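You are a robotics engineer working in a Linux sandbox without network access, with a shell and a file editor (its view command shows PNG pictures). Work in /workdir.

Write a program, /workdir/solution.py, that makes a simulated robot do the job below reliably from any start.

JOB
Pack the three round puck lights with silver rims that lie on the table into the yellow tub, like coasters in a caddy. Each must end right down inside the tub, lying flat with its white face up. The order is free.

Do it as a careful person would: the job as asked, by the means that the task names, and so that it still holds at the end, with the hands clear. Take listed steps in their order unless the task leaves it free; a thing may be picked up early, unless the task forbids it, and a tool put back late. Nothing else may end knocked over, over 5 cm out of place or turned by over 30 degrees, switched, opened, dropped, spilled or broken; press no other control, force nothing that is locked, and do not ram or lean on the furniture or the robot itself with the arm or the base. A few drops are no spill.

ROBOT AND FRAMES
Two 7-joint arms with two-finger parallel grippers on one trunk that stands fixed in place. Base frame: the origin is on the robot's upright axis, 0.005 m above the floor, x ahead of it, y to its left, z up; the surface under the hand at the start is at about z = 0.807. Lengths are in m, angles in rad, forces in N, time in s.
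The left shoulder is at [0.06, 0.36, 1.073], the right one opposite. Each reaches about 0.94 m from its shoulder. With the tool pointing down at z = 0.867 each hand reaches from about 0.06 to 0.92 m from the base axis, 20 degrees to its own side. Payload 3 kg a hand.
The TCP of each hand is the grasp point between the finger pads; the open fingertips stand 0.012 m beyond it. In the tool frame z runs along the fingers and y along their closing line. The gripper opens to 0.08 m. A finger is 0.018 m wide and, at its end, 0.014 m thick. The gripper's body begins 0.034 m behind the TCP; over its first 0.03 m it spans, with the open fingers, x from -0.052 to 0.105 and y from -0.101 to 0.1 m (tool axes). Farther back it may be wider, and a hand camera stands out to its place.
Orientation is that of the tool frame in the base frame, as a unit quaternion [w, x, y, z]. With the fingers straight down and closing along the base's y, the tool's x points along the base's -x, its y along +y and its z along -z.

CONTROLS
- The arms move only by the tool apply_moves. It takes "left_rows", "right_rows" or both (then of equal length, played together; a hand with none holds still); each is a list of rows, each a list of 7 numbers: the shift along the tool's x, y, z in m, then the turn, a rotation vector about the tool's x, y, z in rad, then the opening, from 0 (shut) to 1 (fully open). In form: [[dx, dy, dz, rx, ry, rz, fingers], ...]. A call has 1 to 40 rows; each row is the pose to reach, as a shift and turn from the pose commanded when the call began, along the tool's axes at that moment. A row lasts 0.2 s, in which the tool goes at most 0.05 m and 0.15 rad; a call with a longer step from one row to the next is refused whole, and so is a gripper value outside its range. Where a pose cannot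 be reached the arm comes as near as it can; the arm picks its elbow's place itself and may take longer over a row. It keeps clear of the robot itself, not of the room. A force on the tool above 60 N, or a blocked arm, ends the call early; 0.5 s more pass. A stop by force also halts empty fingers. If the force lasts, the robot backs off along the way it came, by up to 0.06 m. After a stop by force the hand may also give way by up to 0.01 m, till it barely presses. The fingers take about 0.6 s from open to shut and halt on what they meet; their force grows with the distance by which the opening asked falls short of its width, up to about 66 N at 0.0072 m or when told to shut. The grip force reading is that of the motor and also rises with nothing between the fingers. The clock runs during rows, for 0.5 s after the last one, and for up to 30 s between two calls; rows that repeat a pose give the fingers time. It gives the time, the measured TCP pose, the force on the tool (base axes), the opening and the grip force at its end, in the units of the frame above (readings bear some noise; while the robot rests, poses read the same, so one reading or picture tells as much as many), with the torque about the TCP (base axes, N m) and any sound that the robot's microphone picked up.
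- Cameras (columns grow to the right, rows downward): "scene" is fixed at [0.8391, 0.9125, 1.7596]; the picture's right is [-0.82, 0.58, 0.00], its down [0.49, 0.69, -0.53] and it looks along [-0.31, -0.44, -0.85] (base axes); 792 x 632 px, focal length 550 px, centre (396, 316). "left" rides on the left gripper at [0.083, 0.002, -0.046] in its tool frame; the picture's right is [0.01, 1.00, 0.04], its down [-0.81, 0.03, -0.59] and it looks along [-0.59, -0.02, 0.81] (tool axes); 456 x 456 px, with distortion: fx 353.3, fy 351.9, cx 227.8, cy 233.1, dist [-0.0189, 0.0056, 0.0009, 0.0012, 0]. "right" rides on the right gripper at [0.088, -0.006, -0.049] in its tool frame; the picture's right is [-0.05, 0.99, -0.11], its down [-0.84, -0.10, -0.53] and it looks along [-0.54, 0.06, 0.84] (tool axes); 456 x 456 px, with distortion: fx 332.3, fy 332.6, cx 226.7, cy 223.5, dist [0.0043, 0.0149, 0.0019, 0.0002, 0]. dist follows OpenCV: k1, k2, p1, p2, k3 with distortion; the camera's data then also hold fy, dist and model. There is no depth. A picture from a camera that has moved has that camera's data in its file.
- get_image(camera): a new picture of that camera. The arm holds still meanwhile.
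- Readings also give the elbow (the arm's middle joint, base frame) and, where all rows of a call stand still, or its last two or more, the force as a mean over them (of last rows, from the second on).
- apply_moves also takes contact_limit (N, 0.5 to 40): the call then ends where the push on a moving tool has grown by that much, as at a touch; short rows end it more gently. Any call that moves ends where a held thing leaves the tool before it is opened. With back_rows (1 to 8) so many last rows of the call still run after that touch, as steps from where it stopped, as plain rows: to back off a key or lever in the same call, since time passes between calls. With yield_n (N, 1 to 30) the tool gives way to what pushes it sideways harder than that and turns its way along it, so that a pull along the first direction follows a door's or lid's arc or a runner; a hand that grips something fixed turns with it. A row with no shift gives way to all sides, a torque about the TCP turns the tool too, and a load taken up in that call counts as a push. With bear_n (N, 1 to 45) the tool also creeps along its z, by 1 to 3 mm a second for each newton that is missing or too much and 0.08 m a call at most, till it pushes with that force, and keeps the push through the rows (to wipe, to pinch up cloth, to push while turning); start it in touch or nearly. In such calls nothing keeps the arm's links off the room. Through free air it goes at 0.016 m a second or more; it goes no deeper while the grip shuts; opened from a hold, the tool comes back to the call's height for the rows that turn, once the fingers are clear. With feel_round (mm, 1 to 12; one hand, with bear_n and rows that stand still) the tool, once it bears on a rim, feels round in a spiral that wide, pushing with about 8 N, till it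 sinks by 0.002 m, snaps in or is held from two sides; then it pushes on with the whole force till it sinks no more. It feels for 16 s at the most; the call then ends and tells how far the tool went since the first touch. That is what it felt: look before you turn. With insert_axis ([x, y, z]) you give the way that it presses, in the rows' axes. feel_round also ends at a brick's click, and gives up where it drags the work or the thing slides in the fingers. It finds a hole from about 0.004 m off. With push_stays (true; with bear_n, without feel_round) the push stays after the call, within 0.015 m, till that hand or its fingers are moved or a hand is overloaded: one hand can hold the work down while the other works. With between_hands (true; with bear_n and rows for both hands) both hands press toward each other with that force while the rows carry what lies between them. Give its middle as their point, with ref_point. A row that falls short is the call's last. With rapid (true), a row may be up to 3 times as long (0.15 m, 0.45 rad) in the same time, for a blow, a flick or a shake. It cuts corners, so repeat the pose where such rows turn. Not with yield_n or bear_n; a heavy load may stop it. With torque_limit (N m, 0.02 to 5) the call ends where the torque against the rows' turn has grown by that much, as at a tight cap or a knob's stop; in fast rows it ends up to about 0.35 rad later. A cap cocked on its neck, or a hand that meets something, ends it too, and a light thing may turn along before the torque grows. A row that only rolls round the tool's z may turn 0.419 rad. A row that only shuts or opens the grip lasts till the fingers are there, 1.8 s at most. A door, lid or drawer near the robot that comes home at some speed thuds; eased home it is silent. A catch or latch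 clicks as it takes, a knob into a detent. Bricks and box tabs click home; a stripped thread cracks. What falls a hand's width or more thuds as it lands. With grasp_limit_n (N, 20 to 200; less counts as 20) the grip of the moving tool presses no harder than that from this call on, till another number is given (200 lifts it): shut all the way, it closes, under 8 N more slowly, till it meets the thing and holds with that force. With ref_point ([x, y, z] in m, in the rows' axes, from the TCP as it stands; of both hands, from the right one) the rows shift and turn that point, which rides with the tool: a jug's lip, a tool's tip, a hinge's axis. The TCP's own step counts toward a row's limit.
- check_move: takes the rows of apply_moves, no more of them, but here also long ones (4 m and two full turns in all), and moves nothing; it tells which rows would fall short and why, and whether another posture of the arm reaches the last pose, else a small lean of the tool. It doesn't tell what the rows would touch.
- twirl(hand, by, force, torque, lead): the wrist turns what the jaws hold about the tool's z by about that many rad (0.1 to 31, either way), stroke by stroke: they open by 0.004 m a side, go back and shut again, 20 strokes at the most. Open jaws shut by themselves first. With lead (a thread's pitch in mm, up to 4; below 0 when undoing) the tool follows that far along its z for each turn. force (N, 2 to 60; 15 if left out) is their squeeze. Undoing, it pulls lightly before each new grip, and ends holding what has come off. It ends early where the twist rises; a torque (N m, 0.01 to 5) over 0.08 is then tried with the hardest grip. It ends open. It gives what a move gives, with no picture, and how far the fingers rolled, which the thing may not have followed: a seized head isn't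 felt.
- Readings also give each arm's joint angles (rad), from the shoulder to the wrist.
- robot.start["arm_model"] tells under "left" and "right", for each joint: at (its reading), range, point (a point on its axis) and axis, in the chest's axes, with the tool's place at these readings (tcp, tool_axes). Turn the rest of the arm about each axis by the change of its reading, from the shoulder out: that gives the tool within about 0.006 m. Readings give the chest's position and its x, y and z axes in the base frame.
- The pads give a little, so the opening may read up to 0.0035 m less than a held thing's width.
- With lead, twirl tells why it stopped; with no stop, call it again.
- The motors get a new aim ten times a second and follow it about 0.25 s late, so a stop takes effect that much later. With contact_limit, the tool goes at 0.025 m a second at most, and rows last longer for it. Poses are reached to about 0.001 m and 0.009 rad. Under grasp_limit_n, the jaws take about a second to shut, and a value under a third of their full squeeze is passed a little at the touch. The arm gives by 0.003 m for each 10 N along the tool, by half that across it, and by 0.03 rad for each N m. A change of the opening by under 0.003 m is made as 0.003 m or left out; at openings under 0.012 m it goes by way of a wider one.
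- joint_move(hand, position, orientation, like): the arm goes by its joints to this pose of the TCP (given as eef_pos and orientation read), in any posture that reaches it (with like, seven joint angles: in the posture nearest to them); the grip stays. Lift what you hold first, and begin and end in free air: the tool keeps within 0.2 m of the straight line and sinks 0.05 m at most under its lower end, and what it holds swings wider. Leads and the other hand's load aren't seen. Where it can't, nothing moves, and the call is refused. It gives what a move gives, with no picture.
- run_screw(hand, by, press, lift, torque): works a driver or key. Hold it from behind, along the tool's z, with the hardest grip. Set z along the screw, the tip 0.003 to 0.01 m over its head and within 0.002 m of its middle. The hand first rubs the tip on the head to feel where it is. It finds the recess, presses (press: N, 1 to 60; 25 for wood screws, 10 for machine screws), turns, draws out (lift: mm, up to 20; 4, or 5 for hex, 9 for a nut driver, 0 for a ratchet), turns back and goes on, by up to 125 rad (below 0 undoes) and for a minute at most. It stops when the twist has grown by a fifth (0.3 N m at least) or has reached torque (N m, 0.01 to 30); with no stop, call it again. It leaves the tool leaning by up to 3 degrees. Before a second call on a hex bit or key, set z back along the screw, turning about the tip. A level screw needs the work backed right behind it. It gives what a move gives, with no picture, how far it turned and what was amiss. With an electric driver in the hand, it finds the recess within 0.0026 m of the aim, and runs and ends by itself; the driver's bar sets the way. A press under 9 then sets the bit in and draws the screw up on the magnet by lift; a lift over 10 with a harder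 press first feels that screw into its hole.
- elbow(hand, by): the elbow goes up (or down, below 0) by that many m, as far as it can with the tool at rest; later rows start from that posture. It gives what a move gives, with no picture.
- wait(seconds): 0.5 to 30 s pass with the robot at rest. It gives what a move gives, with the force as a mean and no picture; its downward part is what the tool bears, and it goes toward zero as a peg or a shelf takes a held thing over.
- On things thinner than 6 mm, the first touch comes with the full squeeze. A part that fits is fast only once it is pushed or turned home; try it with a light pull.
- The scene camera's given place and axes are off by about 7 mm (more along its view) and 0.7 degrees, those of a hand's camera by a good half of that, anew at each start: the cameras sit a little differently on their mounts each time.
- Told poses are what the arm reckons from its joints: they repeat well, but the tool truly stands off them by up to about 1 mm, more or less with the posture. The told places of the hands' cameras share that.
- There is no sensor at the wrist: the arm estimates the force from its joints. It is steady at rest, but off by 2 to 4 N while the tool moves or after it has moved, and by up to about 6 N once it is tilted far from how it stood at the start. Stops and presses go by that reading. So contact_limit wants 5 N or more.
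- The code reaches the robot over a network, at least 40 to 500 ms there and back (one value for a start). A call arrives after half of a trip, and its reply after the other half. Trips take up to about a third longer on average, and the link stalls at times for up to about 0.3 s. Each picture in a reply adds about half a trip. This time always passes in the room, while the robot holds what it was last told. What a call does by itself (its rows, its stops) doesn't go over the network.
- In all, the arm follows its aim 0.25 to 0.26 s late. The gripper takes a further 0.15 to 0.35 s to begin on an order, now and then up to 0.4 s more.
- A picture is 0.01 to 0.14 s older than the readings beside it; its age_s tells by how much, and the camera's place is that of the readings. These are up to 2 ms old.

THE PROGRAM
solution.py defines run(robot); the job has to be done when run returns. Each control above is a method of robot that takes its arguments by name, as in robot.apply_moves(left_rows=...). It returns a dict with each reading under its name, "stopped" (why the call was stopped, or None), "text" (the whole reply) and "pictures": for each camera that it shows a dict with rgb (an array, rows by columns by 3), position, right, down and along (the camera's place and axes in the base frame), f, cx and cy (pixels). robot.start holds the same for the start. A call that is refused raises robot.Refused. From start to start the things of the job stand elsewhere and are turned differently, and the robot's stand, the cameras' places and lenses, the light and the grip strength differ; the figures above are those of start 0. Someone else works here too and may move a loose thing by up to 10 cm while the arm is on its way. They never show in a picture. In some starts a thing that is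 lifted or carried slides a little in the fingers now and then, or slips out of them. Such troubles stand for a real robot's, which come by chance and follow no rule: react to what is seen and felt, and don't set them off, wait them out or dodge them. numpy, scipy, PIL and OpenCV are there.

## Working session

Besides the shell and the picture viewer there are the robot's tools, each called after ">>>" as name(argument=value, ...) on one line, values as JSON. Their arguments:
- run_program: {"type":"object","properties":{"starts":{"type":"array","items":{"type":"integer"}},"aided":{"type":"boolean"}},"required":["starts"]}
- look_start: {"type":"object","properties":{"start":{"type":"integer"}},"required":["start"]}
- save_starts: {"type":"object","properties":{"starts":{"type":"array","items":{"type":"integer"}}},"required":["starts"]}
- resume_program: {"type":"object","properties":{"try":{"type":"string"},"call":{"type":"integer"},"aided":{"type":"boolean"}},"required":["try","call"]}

Start 0 reads:
t: 0.0
left_eef_pos: [0.379, 0.4245, 1.0966]
left_orientation: [0.0, 0.0, 1.0, 0.0]
left_force: [0.0, 0.0, 0.0]
left_wrist_torque: [0.0, 0.0, 0.0]
left_opening: 0.0799
left_finger_force: 0.1
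left_joint angles: [-0.19, -0.735, -0.009, 2.669, -0.005, 1.21, -0.195]
left_elbow: [-0.088, 0.3322, 1.3631]
right_eef_pos: [0.485, 0.0137, 1.1417]
right_orientation: [0.0, 0.0, 1.0, 0.0]
right_force: [0.0, 0.0, 0.0]
right_wrist_torque: [0.0, 0.0, 0.0]
right_opening: 0.0799
right_finger_force: 0.0
right_joint angles: [0.642, 0.014, 0.079, 1.868, -0.002, 1.258, 0.723]
right_elbow: [0.1259, -0.303, 1.3881]
chest position: [-0.0001, -0.0, 1.0731]
chest axes: [[1.0, 0.0, 0.0], [0.0, 1.0, 0.0], [0.0, 0.0, 1.0]]
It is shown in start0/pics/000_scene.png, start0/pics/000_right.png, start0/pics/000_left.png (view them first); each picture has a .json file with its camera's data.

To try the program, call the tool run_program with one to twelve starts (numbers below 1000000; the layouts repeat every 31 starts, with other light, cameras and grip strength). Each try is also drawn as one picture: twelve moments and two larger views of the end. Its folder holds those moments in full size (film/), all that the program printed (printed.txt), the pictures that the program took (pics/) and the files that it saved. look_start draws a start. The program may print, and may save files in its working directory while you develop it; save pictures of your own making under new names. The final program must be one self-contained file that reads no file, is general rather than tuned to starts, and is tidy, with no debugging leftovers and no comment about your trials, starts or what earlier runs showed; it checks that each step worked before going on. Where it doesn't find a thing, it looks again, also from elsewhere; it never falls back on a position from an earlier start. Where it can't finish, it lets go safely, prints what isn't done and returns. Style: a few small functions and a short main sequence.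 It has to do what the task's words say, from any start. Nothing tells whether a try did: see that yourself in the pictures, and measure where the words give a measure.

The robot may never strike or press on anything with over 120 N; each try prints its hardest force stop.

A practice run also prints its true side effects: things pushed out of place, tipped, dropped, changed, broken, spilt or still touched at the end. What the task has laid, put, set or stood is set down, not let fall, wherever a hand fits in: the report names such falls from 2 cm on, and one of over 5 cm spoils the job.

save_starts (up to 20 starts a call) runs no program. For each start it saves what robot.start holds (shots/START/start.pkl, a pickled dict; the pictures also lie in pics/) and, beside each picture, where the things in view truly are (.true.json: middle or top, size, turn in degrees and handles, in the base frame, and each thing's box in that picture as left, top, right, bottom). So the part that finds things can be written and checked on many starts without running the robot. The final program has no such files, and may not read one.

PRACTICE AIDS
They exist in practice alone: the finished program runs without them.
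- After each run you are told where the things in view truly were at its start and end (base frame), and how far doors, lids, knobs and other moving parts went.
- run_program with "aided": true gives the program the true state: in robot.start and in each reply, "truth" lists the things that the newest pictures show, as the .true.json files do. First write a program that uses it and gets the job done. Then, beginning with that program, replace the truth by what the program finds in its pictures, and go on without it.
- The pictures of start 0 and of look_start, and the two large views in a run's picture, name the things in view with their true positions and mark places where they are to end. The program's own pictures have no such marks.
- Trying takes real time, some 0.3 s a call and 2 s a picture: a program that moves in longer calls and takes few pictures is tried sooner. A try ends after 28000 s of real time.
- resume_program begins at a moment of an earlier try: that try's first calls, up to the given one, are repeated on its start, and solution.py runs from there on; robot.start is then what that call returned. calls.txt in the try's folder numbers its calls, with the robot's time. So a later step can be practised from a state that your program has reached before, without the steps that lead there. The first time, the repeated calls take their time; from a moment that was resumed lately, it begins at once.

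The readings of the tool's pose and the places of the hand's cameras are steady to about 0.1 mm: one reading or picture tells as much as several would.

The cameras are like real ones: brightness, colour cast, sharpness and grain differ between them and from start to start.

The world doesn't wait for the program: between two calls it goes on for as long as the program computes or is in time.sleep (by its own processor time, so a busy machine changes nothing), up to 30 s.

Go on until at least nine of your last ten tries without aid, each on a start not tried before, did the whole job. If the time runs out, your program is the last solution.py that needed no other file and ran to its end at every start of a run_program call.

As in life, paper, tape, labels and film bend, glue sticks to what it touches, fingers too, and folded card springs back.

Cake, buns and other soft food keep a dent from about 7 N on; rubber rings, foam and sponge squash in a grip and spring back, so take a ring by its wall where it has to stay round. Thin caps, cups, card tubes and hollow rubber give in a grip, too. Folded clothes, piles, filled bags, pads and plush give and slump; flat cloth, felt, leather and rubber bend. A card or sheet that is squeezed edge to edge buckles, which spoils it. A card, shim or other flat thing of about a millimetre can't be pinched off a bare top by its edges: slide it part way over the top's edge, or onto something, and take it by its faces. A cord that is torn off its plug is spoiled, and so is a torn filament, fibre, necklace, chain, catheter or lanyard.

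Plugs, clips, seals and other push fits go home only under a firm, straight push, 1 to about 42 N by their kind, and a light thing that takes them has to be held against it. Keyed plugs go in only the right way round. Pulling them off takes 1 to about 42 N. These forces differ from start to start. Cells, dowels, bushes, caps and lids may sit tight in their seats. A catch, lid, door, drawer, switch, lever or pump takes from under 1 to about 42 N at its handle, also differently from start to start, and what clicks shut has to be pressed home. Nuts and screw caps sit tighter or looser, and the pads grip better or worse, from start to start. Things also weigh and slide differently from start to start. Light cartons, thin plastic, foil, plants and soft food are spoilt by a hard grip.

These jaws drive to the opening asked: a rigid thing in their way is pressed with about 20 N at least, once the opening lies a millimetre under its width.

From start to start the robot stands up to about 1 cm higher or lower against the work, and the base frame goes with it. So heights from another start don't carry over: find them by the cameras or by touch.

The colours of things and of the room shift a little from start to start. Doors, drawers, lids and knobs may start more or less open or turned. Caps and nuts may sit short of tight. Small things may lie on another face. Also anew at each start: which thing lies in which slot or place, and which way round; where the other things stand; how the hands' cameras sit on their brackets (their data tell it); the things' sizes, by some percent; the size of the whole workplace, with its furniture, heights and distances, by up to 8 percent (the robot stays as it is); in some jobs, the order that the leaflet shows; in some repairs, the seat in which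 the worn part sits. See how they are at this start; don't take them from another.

```bash
cd /workdir; ls -laR . | head -50; cat start0/pics/*.json
```

```text
.:
total 16
drwxr-xr-x  4 agent agent 4096 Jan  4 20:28 .
drwxr-xr-x 22 root  root  4096 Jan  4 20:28 ..
drwxr-xr-x  2 agent agent 4096 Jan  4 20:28 pics
drwxr-xr-x  3 agent agent 4096 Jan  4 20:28 start0

./pics:
total 8
drwxr-xr-x 2 agent agent 4096 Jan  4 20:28 .
drwxr-xr-x 4 agent agent 4096 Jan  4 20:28 ..

./start0:
total 12
drwxr-xr-x 3 agent agent 4096 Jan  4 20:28 .
drwxr-xr-x 4 agent agent 4096 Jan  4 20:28 ..
drwxr-xr-x 2 agent agent 4096 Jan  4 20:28 pics

./start0/pics:
total 1232
drwxr-xr-x 2 agent agent   4096 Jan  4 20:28 .
drwxr-xr-x 3 agent agent   4096 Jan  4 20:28 ..
-rw-r--r-- 1 agent agent    277 Jan  1  1970 000_left.json
-rw-r--r-- 1 agent agent 297682 Jan  1  1970 000_left.png
-rw-r--r-- 1 agent agent    274 Jan  1  1970 000_right.json
-rw-r--r-- 1 agent agent 278918 Jan  1  1970 000_right.png
-rw-r--r-- 1 agent agent    198 Jan  1  1970 000_scene.json
-rw-r--r-- 1 agent agent 658215 Jan  1  1970 000_scene.png
{"position": [0.2955, 0.4264, 1.1442], "right": [-0.0133, 0.9993, -0.0353], "down": [0.807, 0.0316, 0.5897], "along": [0.5904, -0.0207, -0.8068], "f": 353.3, "cx": 227.8, "cy": 233.1, "fy": 351.9, "dist": [-0.0189, 0.0056, 0.0009, 0.0012, 0], "model": "radial", "age_s": 0.049}{"position": [0.3977, 0.0077, 1.1904], "right": [0.0502, 0.9931, 0.1059], "down": [0.8394, -0.0994, 0.5344], "along": [0.5413, 0.062, -0.8386], "f": 332.3, "cx": 226.7, "cy": 223.5, "fy": 332.6, "dist": [0.0043, 0.0149, 0.0019, 0.0002, 0], "model": "radial", "age_s": 0.024}{"position": [0.8391, 0.9125, 1.7596], "right": [-0.8181, 0.5751, 0.0], "down": [0.4867, 0.6924, -0.5326], "along": [-0.3063, -0.4358, -0.8463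], "f": 550.1, "cx": 396.0, "cy": 316.0, "age_s": 0.021}
```

View /workdir/start0/pics/000_scene.png

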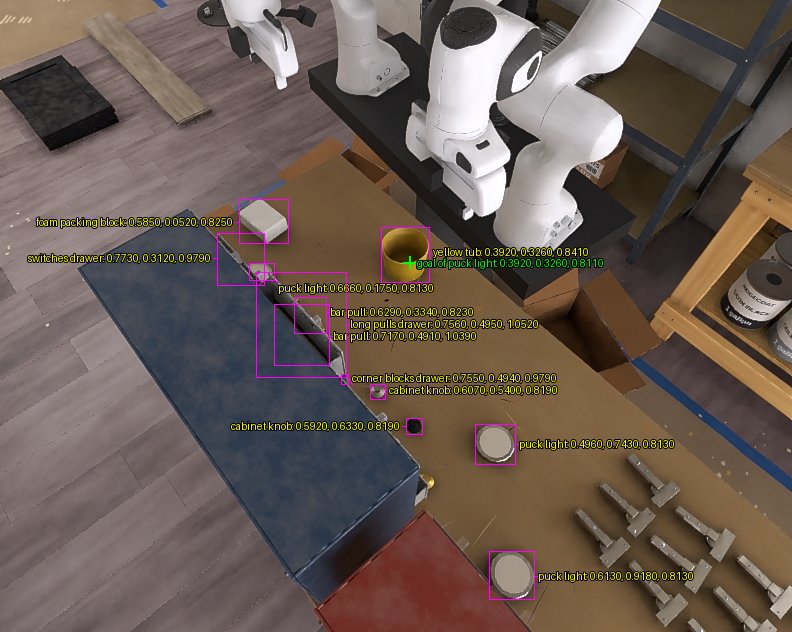

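View /workdir/start0/pics/000_right.png

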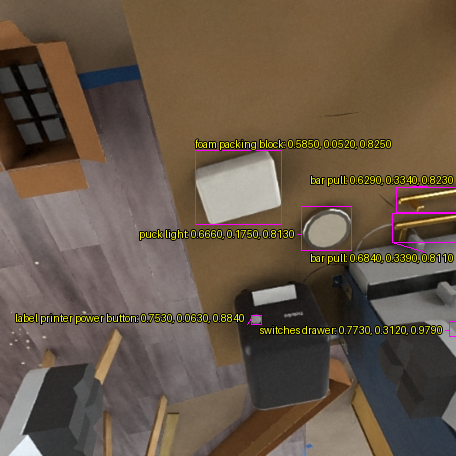

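View /workdir/start0/pics/000_left.png

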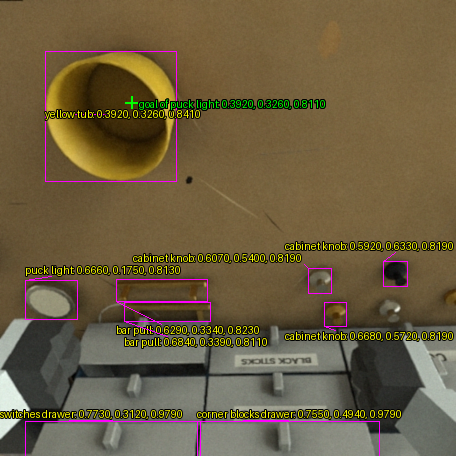

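>>> save_starts(starts=[0,1,2,3,4,5,6,7,8,9,10,11,12,13,14,15,16,17,18,19])

```text
shots/0: start.pkl, pics/000_scene.true.json, pics/000_right.true.json, pics/000_left.true.json
shots/1: start.pkl, pics/000_scene.true.json, pics/000_right.true.json, pics/000_left.true.json
shots/2: start.pkl, pics/000_scene.true.json, pics/000_right.true.json, pics/000_left.true.json
shots/3: start.pkl, pics/000_scene.true.json, pics/000_right.true.json, pics/000_left.true.json
shots/4: start.pkl, pics/000_scene.true.json, pics/000_right.true.json, pics/000_left.true.json
shots/5: start.pkl, pics/000_scene.true.json, pics/000_right.true.json, pics/000_left.true.json
shots/6: start.pkl, pics/000_scene.true.json, pics/000_right.true.json, pics/000_left.true.json
shots/7: start.pkl, pics/000_scene.true.json, pics/000_right.true.json, pics/000_left.true.json
shots/8: start.pkl, pics/000_scene.true.json, pics/000_right.true.json, pics/000_left.true.json
shots/9: start.pkl, pics/000_scene.true.json, pics/000_right.true.json, pics/000_left.true.json
shots/10: start.pkl, pics/000_scene.true.json, pics/000_right.true.json, pics/000_left.true.json
shots/11: start.pkl, pics/000_scene.true.json, pics/000_right.true.json, pics/000_left.true.json
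shots/12: start.pkl, pics/000_scene.true.json, pics/000_right.true.json, pics/000_left.true.json
shots/13: start.pkl, pics/000_scene.true.json, pics/000_right.true.json, pics/000_left.true.json
shots/14: start.pkl, pics/000_scene.true.json, pics/000_right.true.json, pics/000_left.true.json
shots/15: start.pkl, pics/000_scene.true.json, pics/000_right.true.json, pics/000_left.true.json
shots/16: start.pkl, pics/000_scene.true.json, pics/000_right.true.json, pics/000_left.true.json
shots/17: start.pkl, pics/000_scene.true.json, pics/000_right.true.json, pics/000_left.true.json
shots/18: start.pkl, pics/000_scene.true.json, pics/000_right.true.json, pics/000_left.true.json
shots/19: start.pkl, pics/000_scene.true.json, pics/000_right.true.json, pics/000_left.true.json
```

```bash
cd /workdir; ls -R shots | head -30; cat shots/0/pics/*scene*.true.json; nproc; python3 -c "import cv2, scipy, numpy; print(cv2.__version__, scipy.__version__, numpy.__version__)"; pip list 2>/dev/null
```

```text
shots:
0
1
10
11
12
13
14
15
16
17
18
19
2
3
4
5
6
7
8
9

shots/0:
pics
start.pkl

shots/0/pics:
000_left.json
000_left.png
000_left.true.json
{"time_s": 0.0, "things": [{"name": "puck light", "centre": [0.666, 0.175, 0.813], "size": [0.069, 0.069, 0.013], "yaw": 43.0, "tilt": 0, "foot_top_z": [0.807, 0.82], "box": [249, 263, 274, 280]}, {"name": "spare pot", "top": [0.392, 0.326, 0.811], "size": [0.061, 0.061], "yaw": 3.0}, {"name": "puck light", "centre": [0.496, 0.743, 0.813], "size": [0.069, 0.069, 0.013], "yaw": -57.0, "tilt": 0, "foot_top_z": [0.807, 0.82], "box": [475, 424, 515, 464]}, {"name": "puck light", "centre": [0.613, 0.918, 0.813], "size": [0.069, 0.069, 0.013], "yaw": -5.0, "tilt": 0, "foot_top_z": [0.807, 0.82], "box": [489, 551, 534, 599]}, {"name": "yellow tub", "centre":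 [0.392, 0.326, 0.841], "size": [0.098, 0.096, 0.069], "yaw": 3.0, "tilt": 0, "foot_top_z": [0.807, 0.876], "box": [381, 227, 429, 282]}, {"name": "foam packing block", "centre": [0.585, 0.052, 0.825], "corners": [[0.623, 0.015, 0.834], [0.605, 0.101, 0.826], [0.546, 0.089, 0.817], [0.564, 0.002, 0.817]], "top_z": 0.844, "box": [239, 199, 288, 243]}, {"name": "bar pull", "centre": [0.717, 0.491, 1.039], "size": [0.148, 0.032, 0.009], "yaw": -84.0, "tilt": 0, "foot_top_z": [1.034, 1.043], "box": [274, 304, 329, 365]}, {"name": "label printer power button", "centre": [0.753, 0.063, 0.884], "handles": [[0.751, 0.063, 0.884]], "moves": "slides", "axis": [1.0, 0.1, 0.0], "now": -0.0, "shut_open": [0.0, 0.002]}, {"name": "cabinet knob", "centre": [0.607, 0.54, 0.819], "size": [0.029, 0.029, 0.024], "yaw": -110.0, "tilt": 0, "foot_top_z": [0.807, 0.831], "box": [370, 384, 385, 399]}, {"name": "long pulls drawer", "centre": [0.756, 0.495, 1.052], "handles": [[0.677, 0.487, 1.05]], "moves": "slides", "axis": [-1.0, -0.1, 0.0], "now": 0.0253, "shut_open": [0.0, 0.132], "box": [256, 272, 346, 377]}, {"name": "bar pull", "centre": [0.629, 0.334, 0.823], "size": [0.121, 0.033, 0.009], "yaw": -85.0, "tilt": 90, "foot_top_z": [0.807, 0.84], "box": [294, 297, 326, 333]}, {"name": "corner blocks drawer", "centre": [0.755, 0.494, 0.979], "handles": [[0.676, 0.487, 0.978]], "moves": "slides", "axis": [-1.0, -0.1, 0.0], "now": 0.0258, "shut_open": [0.0, 0.132], "box": [341, 374, 348, 384]}, {"name": "cabinet knob", "centre": [0.592, 0.633, 0.819], "size": [0.029, 0.029, 0.024], "yaw": -31.0, "tilt": 0, "foot_top_z": [0.807, 0.831], "box": [406, 418, 422, 434]}, {"name": "bar pull", "centre": [0.684, 0.339, 0.811], "size": [0.121, 0.033, 0.009], "yaw": -86.0, "tilt": 0, "foot_top_z": [0.807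, 0.816]}, {"name": "switches drawer", "centre": [0.773, 0.312, 0.979], "handles": [[0.694, 0.304, 0.978]], "moves": "slides", "axis": [-1.0, -0.1, 0.0], "now": 0.0259, "shut_open": [0.0, 0.132], "box": [217, 233, 264, 285]}, {"name": "cabinet knob", "centre": [0.668, 0.572, 0.819], "size": [0.029, 0.029, 0.024], "yaw": -83.0, "tilt": 0, "foot_top_z": [0.807, 0.831]}]}2
4.12.0 1.16.1 2.3.5
```

>>> save_starts(starts=[20,21,22,23,24,25,26,27,28,29,30])

```text
shots/20: start.pkl, pics/000_scene.true.json, pics/000_right.true.json, pics/000_left.true.json
shots/21: start.pkl, pics/000_scene.true.json, pics/000_right.true.json, pics/000_left.true.json
shots/22: start.pkl, pics/000_scene.true.json, pics/000_right.true.json, pics/000_left.true.json
shots/23: start.pkl, pics/000_scene.true.json, pics/000_right.true.json, pics/000_left.true.json
shots/24: start.pkl, pics/000_scene.true.json, pics/000_right.true.json, pics/000_left.true.json
shots/25: start.pkl, pics/000_scene.true.json, pics/000_right.true.json, pics/000_left.true.json
shots/26: start.pkl, pics/000_scene.true.json, pics/000_right.true.json, pics/000_left.true.json
shots/27: start.pkl, pics/000_scene.true.json, pics/000_right.true.json, pics/000_left.true.json
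shots/28: start.pkl, pics/000_scene.true.json, pics/000_right.true.json, pics/000_left.true.json
shots/29: start.pkl, pics/000_scene.true.json, pics/000_right.true.json, pics/000_left.true.json
shots/30: start.pkl, pics/000_scene.true.json, pics/000_right.true.json, pics/000_left.true.json
```

```bash
cd /workdir; cat > tl.py <<'E'
import json,pickle,glob,numpy as np
def truth(s):
    out=[]
    for c in ('scene','left','right'):
        for t in json.load(open(f'shots/{s}/pics/000_{c}.true.json'))['things']:
            key=(t['name'],tuple(t.get('centre',t.get('top'))))
            if key not in [ (o['name'],tuple(o.get('centre',o.get('top')))) for o in out]: out.append(t)
    return out
def start(s): return pickle.load(open(f'shots/{s}/start.pkl','rb'))
E
python3 - <<'E'
from tl import *
st=start(0)
for k,v in st.items():
    if k!='pictures': print(k,repr(v))
print({k:list(v) for k,v in st['pictures'].items()})
for s in range(31):
    st=start(s)
    print('---',s,st['left_eef_pos'],st['right_eef_pos'],st['pictures']['scene']['position'], st['chest position'])
    for t in truth(s):
        if 'puck' in t['name'] or 'tub' in t['name'] or 'pot' in t['name']:
            t=dict(t);t.pop('box',None);print('  ',list(t.values()))
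E
```

```text
stopped None
text 't: 0.0\nleft_eef_pos: [0.379, 0.4245, 1.0966]\nleft_orientation: [0.0, 0.0, 1.0, 0.0]\nleft_force: [0.0, 0.0, 0.0]\nleft_wrist_torque: [0.0, 0.0, 0.0]\nleft_opening: 0.0799\nleft_finger_force: 0.1\nleft_joint angles: [-0.19, -0.735, -0.009, 2.669, -0.005, 1.21, -0.195]\nleft_elbow: [-0.088, 0.3322, 1.3631]\nright_eef_pos: [0.485, 0.0137, 1.1417]\nright_orientation: [0.0, 0.0, 1.0, 0.0]\nright_force: [0.0, 0.0, 0.0]\nright_wrist_torque: [0.0, 0.0, 0.0]\nright_opening: 0.0799\nright_finger_force: 0.0\nright_joint angles: [0.642, 0.014, 0.079, 1.868, -0.002, 1.258, 0.723]\nright_elbow: [0.1259, -0.303, 1.3881]\nchest position: [-0.0001, -0.0, 1.0731]\nchest axes: [[1.0, 0.0, 0.0], [0.0, 1.0, 0.0], [0.0, 0.0, 1.0]]'
t 0.0
left_eef_pos [0.379, 0.4245, 1.0966]
left_orientation [0.0, 0.0, 1.0, 0.0]
left_force [0.0, 0.0, 0.0]
left_wrist_torque [0.0, 0.0, 0.0]
left_opening 0.0799
left_finger_force 0.1
left_joint angles [-0.19, -0.735, -0.009, 2.669, -0.005, 1.21, -0.195]
left_elbow [-0.088, 0.3322, 1.3631]
right_eef_pos [0.485, 0.0137, 1.1417]
right_orientation [0.0, 0.0, 1.0, 0.0]
right_force [0.0, 0.0, 0.0]
right_wrist_torque [0.0, 0.0, 0.0]
right_opening 0.0799
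right_finger_force 0.0
right_joint angles [0.642, 0.014, 0.079, 1.868, -0.002, 1.258, 0.723]
right_elbow [0.1259, -0.303, 1.3881]
chest position [-0.0001, -0.0, 1.0731]
chest axes [[1.0, 0.0, 0.0], [0.0, 1.0, 0.0], [0.0, 0.0, 1.0]]
arm_model {'left': {'at': [-0.19059, -0.73513, -0.0082, 2.66861, -0.00541, 1.20882, -0.1946], 'range': [[-2.86234, 2.86234], [-1.72788, 1.72788], [-2.86234, 2.86234], [0.10472, 3.03687], [-2.86234, 2.86234], [-0.57596, 3.12414], [-3.64774, 2.07694]], 'point': [[0.06, 0.36, 0.0], [0.06, 0.36, 0.0], [-0.1481, 0.3198, 0.2344], [-0.0881, 0.3321, 0.2897], [0.2927, 0.4077, 0.2306], [0.2927, 0.4077, 0.2306], [0.379, 0.4246, 0.1235]], 'axis': [[0.0, 0.0, -1.0], [-0.1895, 0.9819, 0.0], [0.6585, 0.1271, -0.7418], [-0.1954, 0.9807, -0.0055], [-0.9173, -0.1808, 0.3549], [-0.1935, 0.9811, -0.0004], [0.0007, 0.0005, 1.0]], 'slides': [False, False, False, False, False, False, False], 'tcp': [0.3789, 0.4246, 0.0235], 'tool_axes': [[-1.0, -0.0001, 0.0007], [-0.0001, 1.0, -0.0005], [-0.0007, -0.0005, -1.0]]}, 'right': {'at': [0.6428, 0.01466, 0.07889, 1.86803, -0.00087, 1.25891, 0.72239], 'range': [[-2.86234, 2.86234], [-1.72788, 1.72788], [-2.86234, 2.86234], [0.10472, 3.03687], [-2.86234, 2.86234], [-0.57596, 3.12414], [-3.64774, 2.07694]], 'point': [[0.06, -0.36, 0.0], [0.06, -0.36, 0.0], [0.0637, -0.3572, 0.316], [0.1256, -0.3027, 0.3148], [0.419, -0.0445, 0.2754], [0.419, -0.0445, 0.2754], [0.485, 0.0137, 0.1684]], 'axis': [[0.0, 0.0, 1.0], [-0.5995, 0.8004, 0.0], [0.0118, 0.0088, 0.9999], [-0.6606, 0.7507, 0.0012], [0.7143, 0.629, -0.3069], [-0.6608, 0.7505, 0.0003], [-0.0002, 0.0002, -1.0]], 'slides': [False, False, False, False, False, False, False], 'tcp': [0.485, 0.0137, 0.0684], 'tool_axes': [[-1.0, 0.0004, 0.0002], [0.0004, 1.0, 0.0002], [-0.0002, 0.0002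, -1.0]]}}
{'scene': ['position', 'right', 'down', 'along', 'f', 'cx', 'cy', 'age_s', 'rgb'], 'right': ['position', 'right', 'down', 'along', 'f', 'cx', 'cy', 'fy', 'dist', 'model', 'age_s', 'rgb'], 'left': ['position', 'right', 'down', 'along', 'f', 'cx', 'cy', 'fy', 'dist', 'model', 'age_s', 'rgb']}
--- 0 [0.379, 0.4245, 1.0966] [0.485, 0.0137, 1.1417] [0.8391 0.9125 1.7596] [-0.0001, -0.0, 1.0731]
   ['puck light', [0.666, 0.175, 0.813], [0.069, 0.069, 0.013], 43.0, 0, [0.807, 0.82]]
   ['spare pot', [0.392, 0.326, 0.811], [0.061, 0.061], 3.0]
   ['puck light', [0.496, 0.743, 0.813], [0.069, 0.069, 0.013], -57.0, 0, [0.807, 0.82]]
   ['puck light', [0.613, 0.918, 0.813], [0.069, 0.069, 0.013], -5.0, 0, [0.807, 0.82]]
   ['yellow tub', [0.392, 0.326, 0.841], [0.098, 0.096, 0.069], 3.0, 0, [0.807, 0.876]]
--- 1 [0.5474, 0.234, 1.1623] [0.5848, -0.1727, 1.0979] [ 0.7316 -0.7851  1.9941] [-0.0001, 0.0001, 1.073]
   ['puck light', [0.355, -0.186, 0.83], [0.068, 0.068, 0.013], 18.0, 0, [0.824, 0.837]]
   ['spare pot', [0.6, 0.159, 0.828], [0.06, 0.06], 178.0]
   ['puck light', [0.829, 0.058, 0.83], [0.068, 0.068, 0.013], 137.0, 0, [0.824, 0.837]]
   ['puck light', [0.871, 0.225, 0.83], [0.068, 0.068, 0.013], 166.0, 0, [0.824, 0.837]]
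   ['puck lights drawer', [0.807, -0.288, 1.071], [[0.744, -0.238, 1.069]], 'slides', [-0.78, 0.62, 0.0], 0.0, [0.0, 0.133]]
   ['yellow tub', [0.6, 0.159, 0.858], [0.097, 0.094, 0.068], 178.0, 0, [0.824, 0.892]]
--- 2 [0.3801, 0.5678, 1.2066] [0.5334, 0.0144, 1.2342] [0.9529 0.9238 1.6822] [-0.0, -0.0002, 1.073]
   ['puck light', [0.419, 0.11, 0.936], [0.072, 0.072, 0.013], 126.0, 0, [0.929, 0.942]]
   ['spare pot', [0.378, 0.423, 0.933], [0.064, 0.064], 42.0]
   ['puck light', [0.431, 0.592, 0.936], [0.072, 0.072, 0.013], 78.0, 0, [0.929, 0.942]]
   ['puck light', [0.463, 0.843, 0.936], [0.072, 0.072, 0.013], -59.0, 0, [0.929, 0.942]]
   ['yellow tub', [0.378, 0.423, 0.965], [0.102, 0.1, 0.072], 42.0, 0, [0.929, 1.001]]
--- 3 [0.525, 0.2687, 1.1142] [0.5649, -0.1957, 1.1004] [1.2574 0.2284 1.5586] [-0.0001, 0.0001, 1.0728]
   ['puck light', [0.429, -0.056, 0.819], [0.069, 0.069, 0.013], -165.0, 0, [0.812, 0.825]]
   ['puck light', [0.744, -0.061, 0.819], [0.069, 0.069, 0.013], 37.0, 0, [0.812, 0.825]]
   ['puck light', [0.92, 0.231, 0.819], [0.069, 0.069, 0.013], -49.0, 0, [0.812, 0.825]]
   ['puck lights drawer', [0.773, -0.333, 1.06], [[0.714, -0.279, 1.058]], 'slides', [-0.74, 0.67, 0.0], 0.0, [0.0, 0.134]]
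   ['yellow tub', [0.503, 0.06, 0.847], [0.099, 0.096, 0.069], 168.0, 0, [0.812, 0.882]]
--- 4 [0.4067, -0.0577, 1.0698] [0.4168, -0.5249, 1.1364] [0.9542 0.1255 1.5881] [-0.0001, -0.0001, 1.0729]
   ['puck light', [0.581, -0.868, 0.829], [0.071, 0.071, 0.013], 146.0, 0, [0.822, 0.835]]
   ['spare pot', [0.464, -0.607, 0.826], [0.063, 0.063], -152.0]
   ['puck light', [0.446, -0.475, 0.829], [0.071, 0.071, 0.013], 95.0, 0, [0.822, 0.835]]
   ['puck light', [0.664, -0.185, 0.829], [0.071, 0.071, 0.013], -68.0, 0, [0.822, 0.835]]
   ['yellow tub', [0.464, -0.607, 0.858], [0.102, 0.099, 0.071], -152.0, 0, [0.822, 0.893]]
--- 5 [0.4007, 0.5436, 1.2151] [0.4813, 0.0577, 1.2572] [ 0.9013 -0.1526  1.6015] [0.0002, 0.0001, 1.073]
   ['puck light', [0.39, 0.24, 0.937], [0.072, 0.072, 0.013], 37.0, 0, [0.931, 0.944]]
   ['spare pot', [0.571, 0.155, 0.935], [0.064, 0.064], -144.0]
   ['puck light', [0.346, 0.713, 0.937], [0.072, 0.072, 0.013], 90.0, 0, [0.931, 0.944]]
   ['puck light', [0.413, 0.587, 0.937], [0.072, 0.072, 0.013], -96.0, 0, [0.931, 0.944]]
   ['yellow tub', [0.571, 0.155, 0.967], [0.103, 0.101, 0.073], -144.0, 0, [0.931, 1.003]]
   ['puck lights drawer', [0.873, 0.18, 1.214], [[0.782, 0.181, 1.212]], 'slides', [-1.0, 0.01, 0.0], 0.0, [0.0, 0.153]]
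--- 6 [0.445, 0.5117, 1.0773] [0.4775, 0.0878, 1.0986] [0.2167 1.0663 1.4873] [-0.0001, -0.0, 1.0729]
   ['puck light', [0.466, 0.259, 0.828], [0.067, 0.067, 0.012], -9.0, 0, [0.821, 0.834]]
   ['spare pot', [0.518, 0.505, 0.825], [0.06, 0.06], 155.0]
   ['puck light', [0.381, 0.638, 0.828], [0.067, 0.067, 0.012], 51.0, 0, [0.821, 0.834]]
   ['puck light', [0.478, 0.719, 0.828], [0.067, 0.067, 0.012], -134.0, 0, [0.821, 0.834]]
   ['yellow tub', [0.518, 0.505, 0.855], [0.096, 0.093, 0.067], 155.0, 0, [0.822, 0.889]]
--- 7 [0.4849, 0.2289, 1.1426] [0.6201, -0.3125, 1.1577] [0.7802 0.4793 1.7014] [0.0001, 0.0001, 1.073]
   ['puck light', [0.352, -0.178, 0.831], [0.063, 0.063, 0.012], 89.0, 0, [0.826, 0.837]]
   ['spare pot', [0.465, -0.069, 0.829], [0.056, 0.056], 72.0]
   ['puck light', [0.762, 0.242, 0.831], [0.063, 0.063, 0.012], -7.0, 0, [0.826, 0.837]]
   ['puck light', [0.85, 0.057, 0.831], [0.063, 0.063, 0.012], -102.0, 0, [0.826, 0.837]]
   ['puck lights drawer', [0.764, -0.43, 1.076], [[0.708, -0.371, 1.074]], 'slides', [-0.7, 0.72, 0.0], 0.0, [0.0, 0.135]]
--- 8 [0.3244, 0.4143, 1.1471] [0.476, 0.0939, 1.1109] [1.0198 0.5563 1.7015] [0.0, -0.0, 1.0731]
   ['puck light', [0.586, -0.018, 0.86], [0.07, 0.07, 0.013], -76.0, 0, [0.854, 0.867]]
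   ['spare pot', [0.446, 0.41, 0.858], [0.062, 0.062], -84.0]
   ['puck light', [0.341, 0.305, 0.86], [0.07, 0.07, 0.013], -60.0, 0, [0.854, 0.867]]
   ['puck light', [0.65, 0.659, 0.86], [0.07, 0.07, 0.013], -167.0, 0, [0.854, 0.867]]
   ['yellow tub', [0.446, 0.41, 0.889], [0.1, 0.098, 0.07], -84.0, 0, [0.854, 0.924]]
   ['puck lights drawer', [0.806, 0.092, 1.111], [[0.723, 0.096, 1.109]], 'slides', [-1.0, 0.05, 0.0], 0.0, [0.0, 0.139]]
--- 9 [0.6352, 0.275, 1.1305] [0.5295, -0.2827, 1.089] [0.9573 0.4471 1.6144] [0.0001, 0.0001, 1.0729]
   ['puck light', [0.49, -0.244, 0.819], [0.069, 0.069, 0.013], -119.0, 0, [0.812, 0.825]]
   ['spare pot', [0.546, -0.086, 0.816], [0.061, 0.061], -76.0]
   ['puck light', [0.789, 0.07, 0.819], [0.069, 0.069, 0.013], -117.0, 0, [0.812, 0.825]]
   ['puck light', [0.817, 0.201, 0.819], [0.069, 0.069, 0.013], 175.0, 0, [0.812, 0.825]]
   ['puck lights drawer', [0.727, -0.425, 1.058], [[0.677, -0.363, 1.056]], 'slides', [-0.62, 0.78, 0.0], 0.0, [0.0, 0.133]]
   ['yellow tub', [0.546, -0.086, 0.847], [0.099, 0.096, 0.069], -76.0, 0, [0.812, 0.882]]
--- 10 [0.3911, 0.4422, 1.2522] [0.4776, 0.0853, 1.2402] [0.787  1.0616 1.7915] [-0.0, 0.0002, 1.0729]
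   ['puck light', [0.466, 0.302, 0.955], [0.071, 0.071, 0.013], -30.0, 0, [0.948, 0.961]]
   ['spare pot', [0.717, 0.48, 0.952], [0.063, 0.063], -64.0]
   ['puck light', [0.548, 0.72, 0.955], [0.071, 0.071, 0.013], 130.0, 0, [0.948, 0.961]]
   ['puck light', [0.421, 0.864, 0.955], [0.071, 0.071, 0.013], 117.0, 0, [0.948, 0.961]]
   ['yellow tub', [0.717, 0.48, 0.984], [0.102, 0.099, 0.072], -64.0, 0, [0.948, 1.02]]
   ['puck lights drawer', [0.912, 0.151, 1.233], [[0.82, 0.16, 1.231]], 'slides', [-1.0, 0.1, 0.0], -0.0, [0.0, 0.154]]
--- 11 [0.5923, 0.2145, 1.1664] [0.4675, -0.2463, 1.126] [1.0015 0.1292 1.7707] [0.0, -0.0001, 1.0729]
   ['puck light', [0.299, -0.221, 0.84], [0.061, 0.061, 0.011], 124.0, 0, [0.834, 0.846]]
   ['spare pot', [0.51, -0.031, 0.838], [0.054, 0.054], 94.0]
   ['puck light', [0.611, 0.117, 0.84], [0.061, 0.061, 0.011], 123.0, 0, [0.834, 0.846]]
   ['puck light', [0.893, 0.092, 0.84], [0.061, 0.061, 0.011], 173.0, 0, [0.834, 0.846]]
   ['yellow tub', [0.51, -0.031, 0.865], [0.087, 0.085, 0.061], 94.0, 0, [0.834, 0.896]]
   ['puck lights drawer', [0.845, -0.299, 1.084], [[0.782, -0.249, 1.082]], 'slides', [-0.78, 0.62, 0.0], 0.0, [0.0, 0.135]]
--- 12 [0.4087, -0.0371, 1.0912] [0.4064, -0.467, 1.1562] [0.8061 0.5177 1.9678] [0.0, -0.0, 1.0729]
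   ['puck light', [0.519, -0.758, 0.838], [0.062, 0.062, 0.011], 64.0, 0, [0.832, 0.843]]
   ['spare pot', [0.525, -0.467, 0.835], [0.055, 0.055], 154.0]
   ['puck light', [0.468, -0.133, 0.838], [0.062, 0.062, 0.011], -171.0, 0, [0.832, 0.843]]
   ['puck light', [0.696, 0.031, 0.838], [0.062, 0.062, 0.011], -9.0, 0, [0.832, 0.843]]
   ['yellow tub', [0.525, -0.467, 0.863], [0.088, 0.086, 0.062], 154.0, 0, [0.832, 0.894]]
--- 13 [0.4994, 0.2039, 1.1302] [0.5144, -0.2683, 1.1136] [1.3513 0.1652 1.8087] [-0.0, 0.0, 1.073]
   ['puck light', [0.373, -0.198, 0.855], [0.063, 0.063, 0.012], -152.0, 0, [0.85, 0.861]]
   ['spare pot', [0.474, -0.092, 0.853], [0.056, 0.056], -163.0]
   ['puck light', [0.598, 0.007, 0.855], [0.063, 0.063, 0.012], 97.0, 0, [0.85, 0.861]]
   ['puck light', [0.794, 0.055, 0.855], [0.063, 0.063, 0.012], 89.0, 0, [0.85, 0.861]]
   ['yellow tub', [0.474, -0.092, 0.881], [0.089, 0.087, 0.063], -163.0, 0, [0.85, 0.912]]
   ['puck lights drawer', [0.793, -0.475, 1.107], [[0.735, -0.415, 1.105]], 'slides', [-0.7, 0.72, 0.0], 0.0, [0.0, 0.139]]
--- 14 [0.4166, 0.4533, 1.2298] [0.4816, 0.0591, 1.2307] [0.6953 0.9218 1.8302] [-0.0002, 0.0001, 1.0729]
   ['puck light', [0.553, 0.215, 0.936], [0.071, 0.071, 0.013], 134.0, 0, [0.929, 0.942]]
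   ['spare pot', [0.273, 0.546, 0.933], [0.063, 0.063], 104.0]
   ['puck light', [0.386, 0.671, 0.936], [0.071, 0.071, 0.013], 43.0, 0, [0.929, 0.942]]
   ['puck light', [0.548, 0.824, 0.936], [0.071, 0.071, 0.013], -31.0, 0, [0.929, 0.942]]
   ['yellow tub', [0.273, 0.546, 0.965], [0.102, 0.099, 0.071], 104.0, 0, [0.929, 1.001]]
   ['puck lights drawer', [0.825, 0.331, 1.21], [[0.734, 0.325, 1.208]], 'slides', [-1.0, -0.07, 0.0], -0.0, [0.0, 0.151]]
--- 15 [0.4845, -0.0252, 1.2725] [0.4391, -0.5185, 1.2218] [-0.0388 -0.7025  1.8181] [-0.0, 0.0001, 1.0729]
   ['puck light', [0.214, -0.684, 0.922], [0.07, 0.07, 0.013], -121.0, 0, [0.916, 0.929]]
   ['spare pot', [0.387, -0.684, 0.92], [0.063, 0.063], 167.0]
   ['puck light', [0.287, -0.206, 0.922], [0.07, 0.07, 0.013], 46.0, 0, [0.916, 0.929]]
   ['puck light', [0.606, -0.093, 0.922], [0.07, 0.07, 0.013], 126.0, 0, [0.916, 0.929]]
   ['yellow tub', [0.387, -0.684, 0.951], [0.101, 0.098, 0.071], 167.0, 0, [0.916, 0.987]]
--- 16 [0.4099, 0.4238, 1.2018] [0.4769, 0.0887, 1.1964] [0.8874 0.7859 1.7933] [-0.0, 0.0001, 1.0731]
   ['puck light', [0.476, -0.024, 0.935], [0.073, 0.073, 0.014], 55.0, 0, [0.929, 0.942]]
   ['spare pot', [0.444, 0.331, 0.933], [0.065, 0.065], -127.0]
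   ['puck light', [0.664, 0.45, 0.935], [0.073, 0.073, 0.014], -171.0, 0, [0.929, 0.942]]
   ['puck light', [0.584, 0.701, 0.935], [0.073, 0.073, 0.014], -2.0, 0, [0.929, 0.942]]
   ['yellow tub', [0.444, 0.331, 0.966], [0.105, 0.102, 0.074], -127.0, 0, [0.929, 1.002]]
   ['puck lights drawer', [0.828, 0.227, 1.208], [[0.738, 0.23, 1.206]], 'slides', [-1.0, 0.03, 0.0], 0.0273, [0.0, 0.151]]
--- 17 [0.4942, 0.2637, 1.2079] [0.4751, -0.0997, 1.25] [1.3179 0.0159 1.6463] [-0.0001, -0.0, 1.0729]
   ['puck light', [0.744, -0.083, 0.924], [0.07, 0.07, 0.013], 178.0, 0, [0.918, 0.931]]
   ['spare pot', [0.583, 0.135, 0.922], [0.062, 0.062], 90.0]
   ['puck light', [0.781, 0.162, 0.924], [0.07, 0.07, 0.013], -133.0, 0, [0.918, 0.931]]
   ['puck light', [0.916, 0.365, 0.924], [0.07, 0.07, 0.013], 71.0, 0, [0.918, 0.931]]
   ['yellow tub', [0.583, 0.135, 0.953], [0.1, 0.098, 0.07], 90.0, 0, [0.918, 0.988]]
--- 18 [0.4849, -0.0027, 1.2098] [0.3684, -0.4238, 1.2426] [ 1.0832 -1.1761  1.8742] [0.0, 0.0, 1.073]
   ['puck light', [0.465, -0.855, 0.912], [0.067, 0.067, 0.013], -99.0, 0, [0.905, 0.918]]
   ['spare pot', [0.372, -0.505, 0.909], [0.06, 0.06], -105.0]
   ['puck light', [0.308, -0.182, 0.912], [0.067, 0.067, 0.013], 107.0, 0, [0.905, 0.918]]
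   ['puck light', [0.448, -0.11, 0.912], [0.067, 0.067, 0.013], 160.0, 0, [0.905, 0.918]]
   ['yellow tub', [0.372, -0.505, 0.939], [0.096, 0.094, 0.068], -105.0, 0, [0.905, 0.973]]
--- 19 [0.3451, 0.5275, 1.2941] [0.5218, 0.0558, 1.2079] [ 0.9867 -0.2948  2.1527] [0.0, 0.0001, 1.073]
   ['puck light', [0.349, 0.016, 0.956], [0.075, 0.075, 0.014], 101.0, 0, [0.949, 0.963]]
   ['spare pot', [0.41, 0.409, 0.954], [0.067, 0.067], 14.0]
   ['puck light', [0.279, 0.66, 0.956], [0.075, 0.075, 0.014], -111.0, 0, [0.949, 0.963]]
   ['puck light', [0.492, 0.863, 0.956], [0.075, 0.075, 0.014], -114.0, 0, [0.949, 0.963]]
   ['yellow tub', [0.41, 0.409, 0.987], [0.107, 0.105, 0.076], 14.0, 0, [0.949, 1.025]]
   ['puck lights drawer', [0.797, 0.273, 1.236], [[0.704, 0.271, 1.234]], 'slides', [-1.0, -0.02, 0.0], 0.0291, [0.0, 0.155]]
--- 20 [0.3571, 0.4297, 1.2443] [0.4795, 0.0705, 1.1981] [1.1053 0.5743 1.5368] [0.0, -0.0002, 1.0731]
   ['puck light', [0.382, 0.271, 0.913], [0.069, 0.069, 0.013], 150.0, 0, [0.907, 0.92]]
   ['spare pot', [0.408, 0.412, 0.911], [0.061, 0.061], 104.0]
   ['puck light', [0.546, 0.741, 0.913], [0.069, 0.069, 0.013], -179.0, 0, [0.907, 0.92]]
   ['puck light', [0.397, 0.694, 0.913], [0.069, 0.069, 0.013], -12.0, 0, [0.907, 0.92]]
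   ['yellow tub', [0.408, 0.412, 0.941], [0.099, 0.096, 0.069], 104.0, 0, [0.907, 0.976]]
   ['puck lights drawer', [0.874, 0.158, 1.181], [[0.786, 0.168, 1.179]], 'slides', [-0.99, 0.11, 0.0], -0.0, [0.0, 0.148]]
--- 21 [0.6474, 0.1521, 1.1289] [0.4771, -0.2281, 1.0942] [ 1.2844 -0.1817  1.5493] [-0.0, -0.0001, 1.073]
   ['puck light', [0.408, -0.174, 0.828], [0.062, 0.062, 0.012], 111.0, 0, [0.822, 0.834]]
   ['puck light', [0.685, 0.031, 0.828], [0.062, 0.062, 0.012], 84.0, 0, [0.822, 0.834]]
   ['puck light', [0.857, 0.142, 0.828], [0.062, 0.062, 0.012], -50.0, 0, [0.822, 0.834]]
   ['yellow tub', [0.725, -0.206, 0.854], [0.089, 0.087, 0.063], -7.0, 0, [0.822, 0.885]]
--- 22 [0.484, 0.2108, 1.0587] [0.5067, -0.2622, 1.1571] [0.5425 0.5639 1.7999] [0.0002, 0.0, 1.073]
   ['puck light', [0.337, -0.304, 0.825], [0.061, 0.061, 0.011], -55.0, 0, [0.819, 0.831]]
   ['spare pot', [0.596, -0.089, 0.823], [0.055, 0.055], 173.0]
   ['puck light', [0.673, 0.085, 0.825], [0.061, 0.061, 0.011], -140.0, 0, [0.819, 0.831]]
   ['puck light', [0.813, 0.36, 0.825], [0.061, 0.061, 0.011], 46.0, 0, [0.819, 0.831]]
   ['puck lights drawer', [0.782, -0.37, 1.067], [[0.722, -0.316, 1.065]], 'slides', [-0.75, 0.66, 0.0], 0.0, [0.0, 0.134]]
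   ['yellow tub', [0.596, -0.089, 0.85], [0.088, 0.085, 0.062], 173.0, 0, [0.819, 0.881]]
--- 23 [0.3912, 0.4189, 1.2382] [0.4805, 0.0667, 1.2823] [-0.0372  0.7608  1.8394] [0.0, -0.0001, 1.073]
   ['puck light', [0.424, -0.071, 0.945], [0.069, 0.069, 0.013], 84.0, 0, [0.938, 0.951]]
   ['spare pot', [0.263, 0.183, 0.942], [0.062, 0.062], 109.0]
   ['puck light', [0.394, 0.299, 0.945], [0.069, 0.069, 0.013], 32.0, 0, [0.938, 0.951]]
   ['puck light', [0.613, 0.662, 0.945], [0.069, 0.069, 0.013], 27.0, 0, [0.938, 0.951]]
   ['puck lights drawer', [0.776, 0.106, 1.222], [[0.684, 0.098, 1.22]], 'slides', [-1.0, -0.08, 0.0], 0.0279, [0.0, 0.153]]
   ['yellow tub', [0.263, 0.183, 0.973], [0.099, 0.097, 0.07], 109.0, 0, [0.938, 1.008]]
--- 24 [0.4625, 0.3316, 1.1533] [0.584, -0.0989, 1.0744] [1.4277 0.3444 1.8113] [0.0, 0.0001, 1.0729]
   ['puck light', [0.435, -0.019, 0.818], [0.068, 0.068, 0.013], 59.0, 0, [0.812, 0.825]]
   ['puck light', [0.627, 0.163, 0.818], [0.068, 0.068, 0.013], -121.0, 0, [0.812, 0.825]]
   ['puck light', [0.828, 0.358, 0.818], [0.068, 0.068, 0.013], 129.0, 0, [0.812, 0.825]]
   ['puck lights drawer', [0.75, -0.316, 1.06], [[0.689, -0.264, 1.058]], 'slides', [-0.76, 0.65, 0.0], 0.0264, [0.0, 0.134]]
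   ['yellow tub', [0.5, 0.079, 0.846], [0.096, 0.094, 0.068], -78.0, 0, [0.812, 0.88]]
--- 25 [0.6338, 0.2634, 1.1452] [0.593, -0.2056, 1.1843] [ 1.1705 -0.3746  1.6655] [0.0, 0.0, 1.0733]
   ['puck light', [0.384, -0.297, 0.847], [0.066, 0.066, 0.012], 18.0, 0, [0.841, 0.853]]
   ['spare pot', [0.508, -0.047, 0.845], [0.058, 0.058], -82.0]
   ['puck light', [0.762, 0.115, 0.847], [0.066, 0.066, 0.012], -86.0, 0, [0.841, 0.853]]
   ['puck light', [0.933, 0.234, 0.847], [0.066, 0.066, 0.012], -141.0, 0, [0.841, 0.853]]
   ['puck lights drawer', [0.767, -0.419, 1.096], [[0.711, -0.357, 1.094]], 'slides', [-0.67, 0.74, 0.0], -0.0, [0.0, 0.138]]
   ['yellow tub', [0.508, -0.047, 0.874], [0.094, 0.091, 0.066], -82.0, 0, [0.841, 0.907]]
--- 26 [0.4686, 0.2389, 1.2124] [0.6384, -0.2178, 1.165] [0.8791 0.5958 1.6834] [-0.0001, -0.0001, 1.0732]
   ['puck light', [0.301, -0.17, 0.919], [0.068, 0.068, 0.013], 29.0, 0, [0.912, 0.925]]
   ['spare pot', [0.564, 0.174, 0.916], [0.06, 0.06], 176.0]
   ['puck light', [0.941, 0.08, 0.919], [0.068, 0.068, 0.013], 78.0, 0, [0.912, 0.925]]
   ['puck light', [0.684, 0.317, 0.919], [0.068, 0.068, 0.013], -44.0, 0, [0.912, 0.925]]
   ['puck lights drawer', [0.802, -0.33, 1.187], [[0.734, -0.273, 1.186]], 'slides', [-0.77, 0.64, 0.0], 0.0, [0.0, 0.149]]
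   ['yellow tub', [0.564, 0.174, 0.946], [0.097, 0.094, 0.068], 176.0, 0, [0.912, 0.98]]
--- 27 [0.5344, 0.2944, 1.1094] [0.6628, -0.1665, 1.1156] [0.9027 0.4043 1.7774] [-0.0001, 0.0001, 1.073]
   ['puck light', [0.336, -0.247, 0.842], [0.063, 0.063, 0.012], 30.0, 0, [0.836, 0.848]]
   ['spare pot', [0.646, -0.073, 0.84], [0.056, 0.056], 64.0]
   ['puck light', [0.715, 0.166, 0.842], [0.063, 0.063, 0.012], 77.0, 0, [0.836, 0.848]]
   ['puck light', [0.731, 0.365, 0.842], [0.063, 0.063, 0.012], 168.0, 0, [0.836, 0.848]]
   ['puck lights drawer', [0.807, -0.319, 1.09], [[0.743, -0.268, 1.088]], 'slides', [-0.78, 0.63, 0.0], 0.0, [0.0, 0.137]]
   ['yellow tub', [0.646, -0.073, 0.868], [0.09, 0.088, 0.063], 64.0, 0, [0.836, 0.899]]
--- 28 [0.4153, 0.4298, 1.219] [0.4824, 0.0503, 1.2706] [-0.1853  1.0602  1.5754] [0.0002, -0.0002, 1.073]
   ['puck light', [0.421, 0.109, 0.94], [0.069, 0.069, 0.013], 43.0, 0, [0.934, 0.946]]
   ['spare pot', [0.408, 0.414, 0.938], [0.061, 0.061], -69.0]
   ['puck light', [0.3, 0.545, 0.94], [0.069, 0.069, 0.013], -23.0, 0, [0.934, 0.946]]
   ['puck light', [0.454, 0.831, 0.94], [0.069, 0.069, 0.013], -32.0, 0, [0.934, 0.946]]
   ['yellow tub', [0.408, 0.414, 0.968], [0.098, 0.096, 0.069], -69.0, 0, [0.934, 1.003]]
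   ['puck lights drawer', [0.839, 0.232, 1.215], [[0.749, 0.228, 1.213]], 'slides', [-1.0, -0.05, 0.0], 0.0256, [0.0, 0.152]]
--- 29 [0.465, 0.506, 1.0906] [0.4087, 0.0376, 1.0511] [0.9674 0.9165 1.5028] [0.0001, 0.0, 1.073]
   ['puck light', [0.382, 0.116, 0.819], [0.061, 0.061, 0.011], -96.0, 0, [0.814, 0.825]]
   ['spare pot', [0.499, 0.49, 0.817], [0.054, 0.054], -21.0]
   ['puck light', [0.631, 0.456, 0.819], [0.061, 0.061, 0.011], 99.0, 0, [0.814, 0.825]]
   ['puck light', [0.506, 0.736, 0.819], [0.061, 0.061, 0.011], -106.0, 0, [0.814, 0.825]]
   ['yellow tub', [0.499, 0.49, 0.844], [0.087, 0.085, 0.061], -21.0, 0, [0.814, 0.874]]
--- 30 [0.3063, 0.4259, 1.1715] [0.4857, 0.0062, 1.189] [0.6053 1.1586 1.6389] [0.0001, 0.0, 1.073]
   ['puck light', [0.461, -0.058, 0.918], [0.069, 0.069, 0.013], -132.0, 0, [0.911, 0.924]]
   ['puck light', [0.457, 0.63, 0.918], [0.069, 0.069, 0.013], -33.0, 0, [0.911, 0.924]]
   ['puck light', [0.42, 0.833, 0.918], [0.069, 0.069, 0.013], -2.0, 0, [0.911, 0.924]]
   ['yellow tub', [0.566, 0.325, 0.946], [0.098, 0.096, 0.069], 83.0, 0, [0.911, 0.981]]
   ['puck lights drawer', [0.837, 0.173, 1.188], [[0.748, 0.177, 1.186]], 'slides', [-1.0, 0.04, 0.0], 0.0, [0.0, 0.149]]
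```

```bash
cd /workdir; mkdir -p v; python3 - <<'E'
from tl import *
import cv2
for g in range(0,31,4):
    rows=[]
    for s in range(g,min(g+4,31)):
        p=start(s)['pictures']
        sc=p['scene']['rgb']; 
        sc=cv2.resize(sc,(int(sc.shape[1]*456/sc.shape[0]),456),interpolation=cv2.INTER_AREA)
        ims=[sc]+[cv2.resize(p[c]['rgb'],(456,456)) for c in ('left','right')]
        r=np.hstack(ims); r=cv2.resize(r,(1484,456)); cv2.putText(r,str(s),(5,25),0,1,(255,0,0),2); rows.append(r)
        print(s,[ (p[c]['rgb'].shape, p[c]['f']) for c in p])
    cv2.imwrite(f'v/g{g}.png',np.vstack(rows)[...,::-1])
E
```

```text
0 [((632, 792, 3), 550.1), ((456, 456, 3), 332.3), ((456, 456, 3), 353.3)]
1 [((632, 792, 3), 868.2), ((456, 456, 3), 311.4), ((456, 456, 3), 338.7)]
2 [((632, 792, 3), 743.4), ((456, 456, 3), 342.9), ((456, 456, 3), 364.2)]
3 [((632, 792, 3), 634.4), ((456, 456, 3), 359.6), ((456, 456, 3), 390.9)]
4 [((632, 792, 3), 777.8), ((456, 456, 3), 340.0), ((456, 456, 3), 330.0)]
5 [((632, 792, 3), 749.8), ((456, 456, 3), 380.3), ((456, 456, 3), 398.8)]
6 [((632, 792, 3), 722.8), ((456, 456, 3), 363.3), ((456, 456, 3), 351.6)]
7 [((632, 792, 3), 630.6), ((456, 456, 3), 394.3), ((456, 456, 3), 349.5)]
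8 [((632, 792, 3), 688.2), ((456, 456, 3), 392.3), ((456, 456, 3), 361.9)]
9 [((632, 792, 3), 605.6), ((456, 456, 3), 332.9), ((456, 456, 3), 366.7)]
10 [((632, 792, 3), 712.4), ((456, 456, 3), 330.0), ((456, 456, 3), 355.4)]
11 [((632, 792, 3), 547.7), ((456, 456, 3), 342.3), ((456, 456, 3), 394.9)]
12 [((632, 792, 3), 829.6), ((456, 456, 3), 352.4), ((456, 456, 3), 405.2)]
13 [((632, 792, 3), 868.2), ((456, 456, 3), 380.4), ((456, 456, 3), 340.2)]
14 [((632, 792, 3), 594.9), ((456, 456, 3), 360.8), ((456, 456, 3), 376.5)]
15 [((632, 792, 3), 641.4), ((456, 456, 3), 367.0), ((456, 456, 3), 389.1)]
16 [((632, 792, 3), 683.5), ((456, 456, 3), 385.8), ((456, 456, 3), 349.3)]
17 [((632, 792, 3), 819.0), ((456, 456, 3), 366.9), ((456, 456, 3), 351.1)]
18 [((632, 792, 3), 868.2), ((456, 456, 3), 342.7), ((456, 456, 3), 369.6)]
19 [((632, 792, 3), 834.9), ((456, 456, 3), 388.9), ((456, 456, 3), 354.3)]
20 [((632, 792, 3), 690.8), ((456, 456, 3), 382.0), ((456, 456, 3), 357.8)]
21 [((632, 792, 3), 868.2), ((456, 456, 3), 323.5), ((456, 456, 3), 327.4)]
22 [((632, 792, 3), 715.3), ((456, 456, 3), 365.6), ((456, 456, 3), 353.8)]
23 [((632, 792, 3), 618.9), ((456, 456, 3), 400.7), ((456, 456, 3), 363.5)]
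24 [((632, 792, 3), 868.2), ((456, 456, 3), 382.7), ((456, 456, 3), 400.3)]
25 [((632, 792, 3), 636.3), ((456, 456, 3), 334.5), ((456, 456, 3), 380.9)]
26 [((632, 792, 3), 650.1), ((456, 456, 3), 378.6), ((456, 456, 3), 340.9)]
27 [((632, 792, 3), 582.2), ((456, 456, 3), 387.4), ((456, 456, 3), 368.5)]
28 [((632, 792, 3), 754.7), ((456, 456, 3), 361.3), ((456, 456, 3), 322.3)]
29 [((632, 792, 3), 784.7), ((456, 456, 3), 350.7), ((456, 456, 3), 400.0)]
30 [((632, 792, 3), 596.8), ((456, 456, 3), 319.5), ((456, 456, 3), 377.5)]
```

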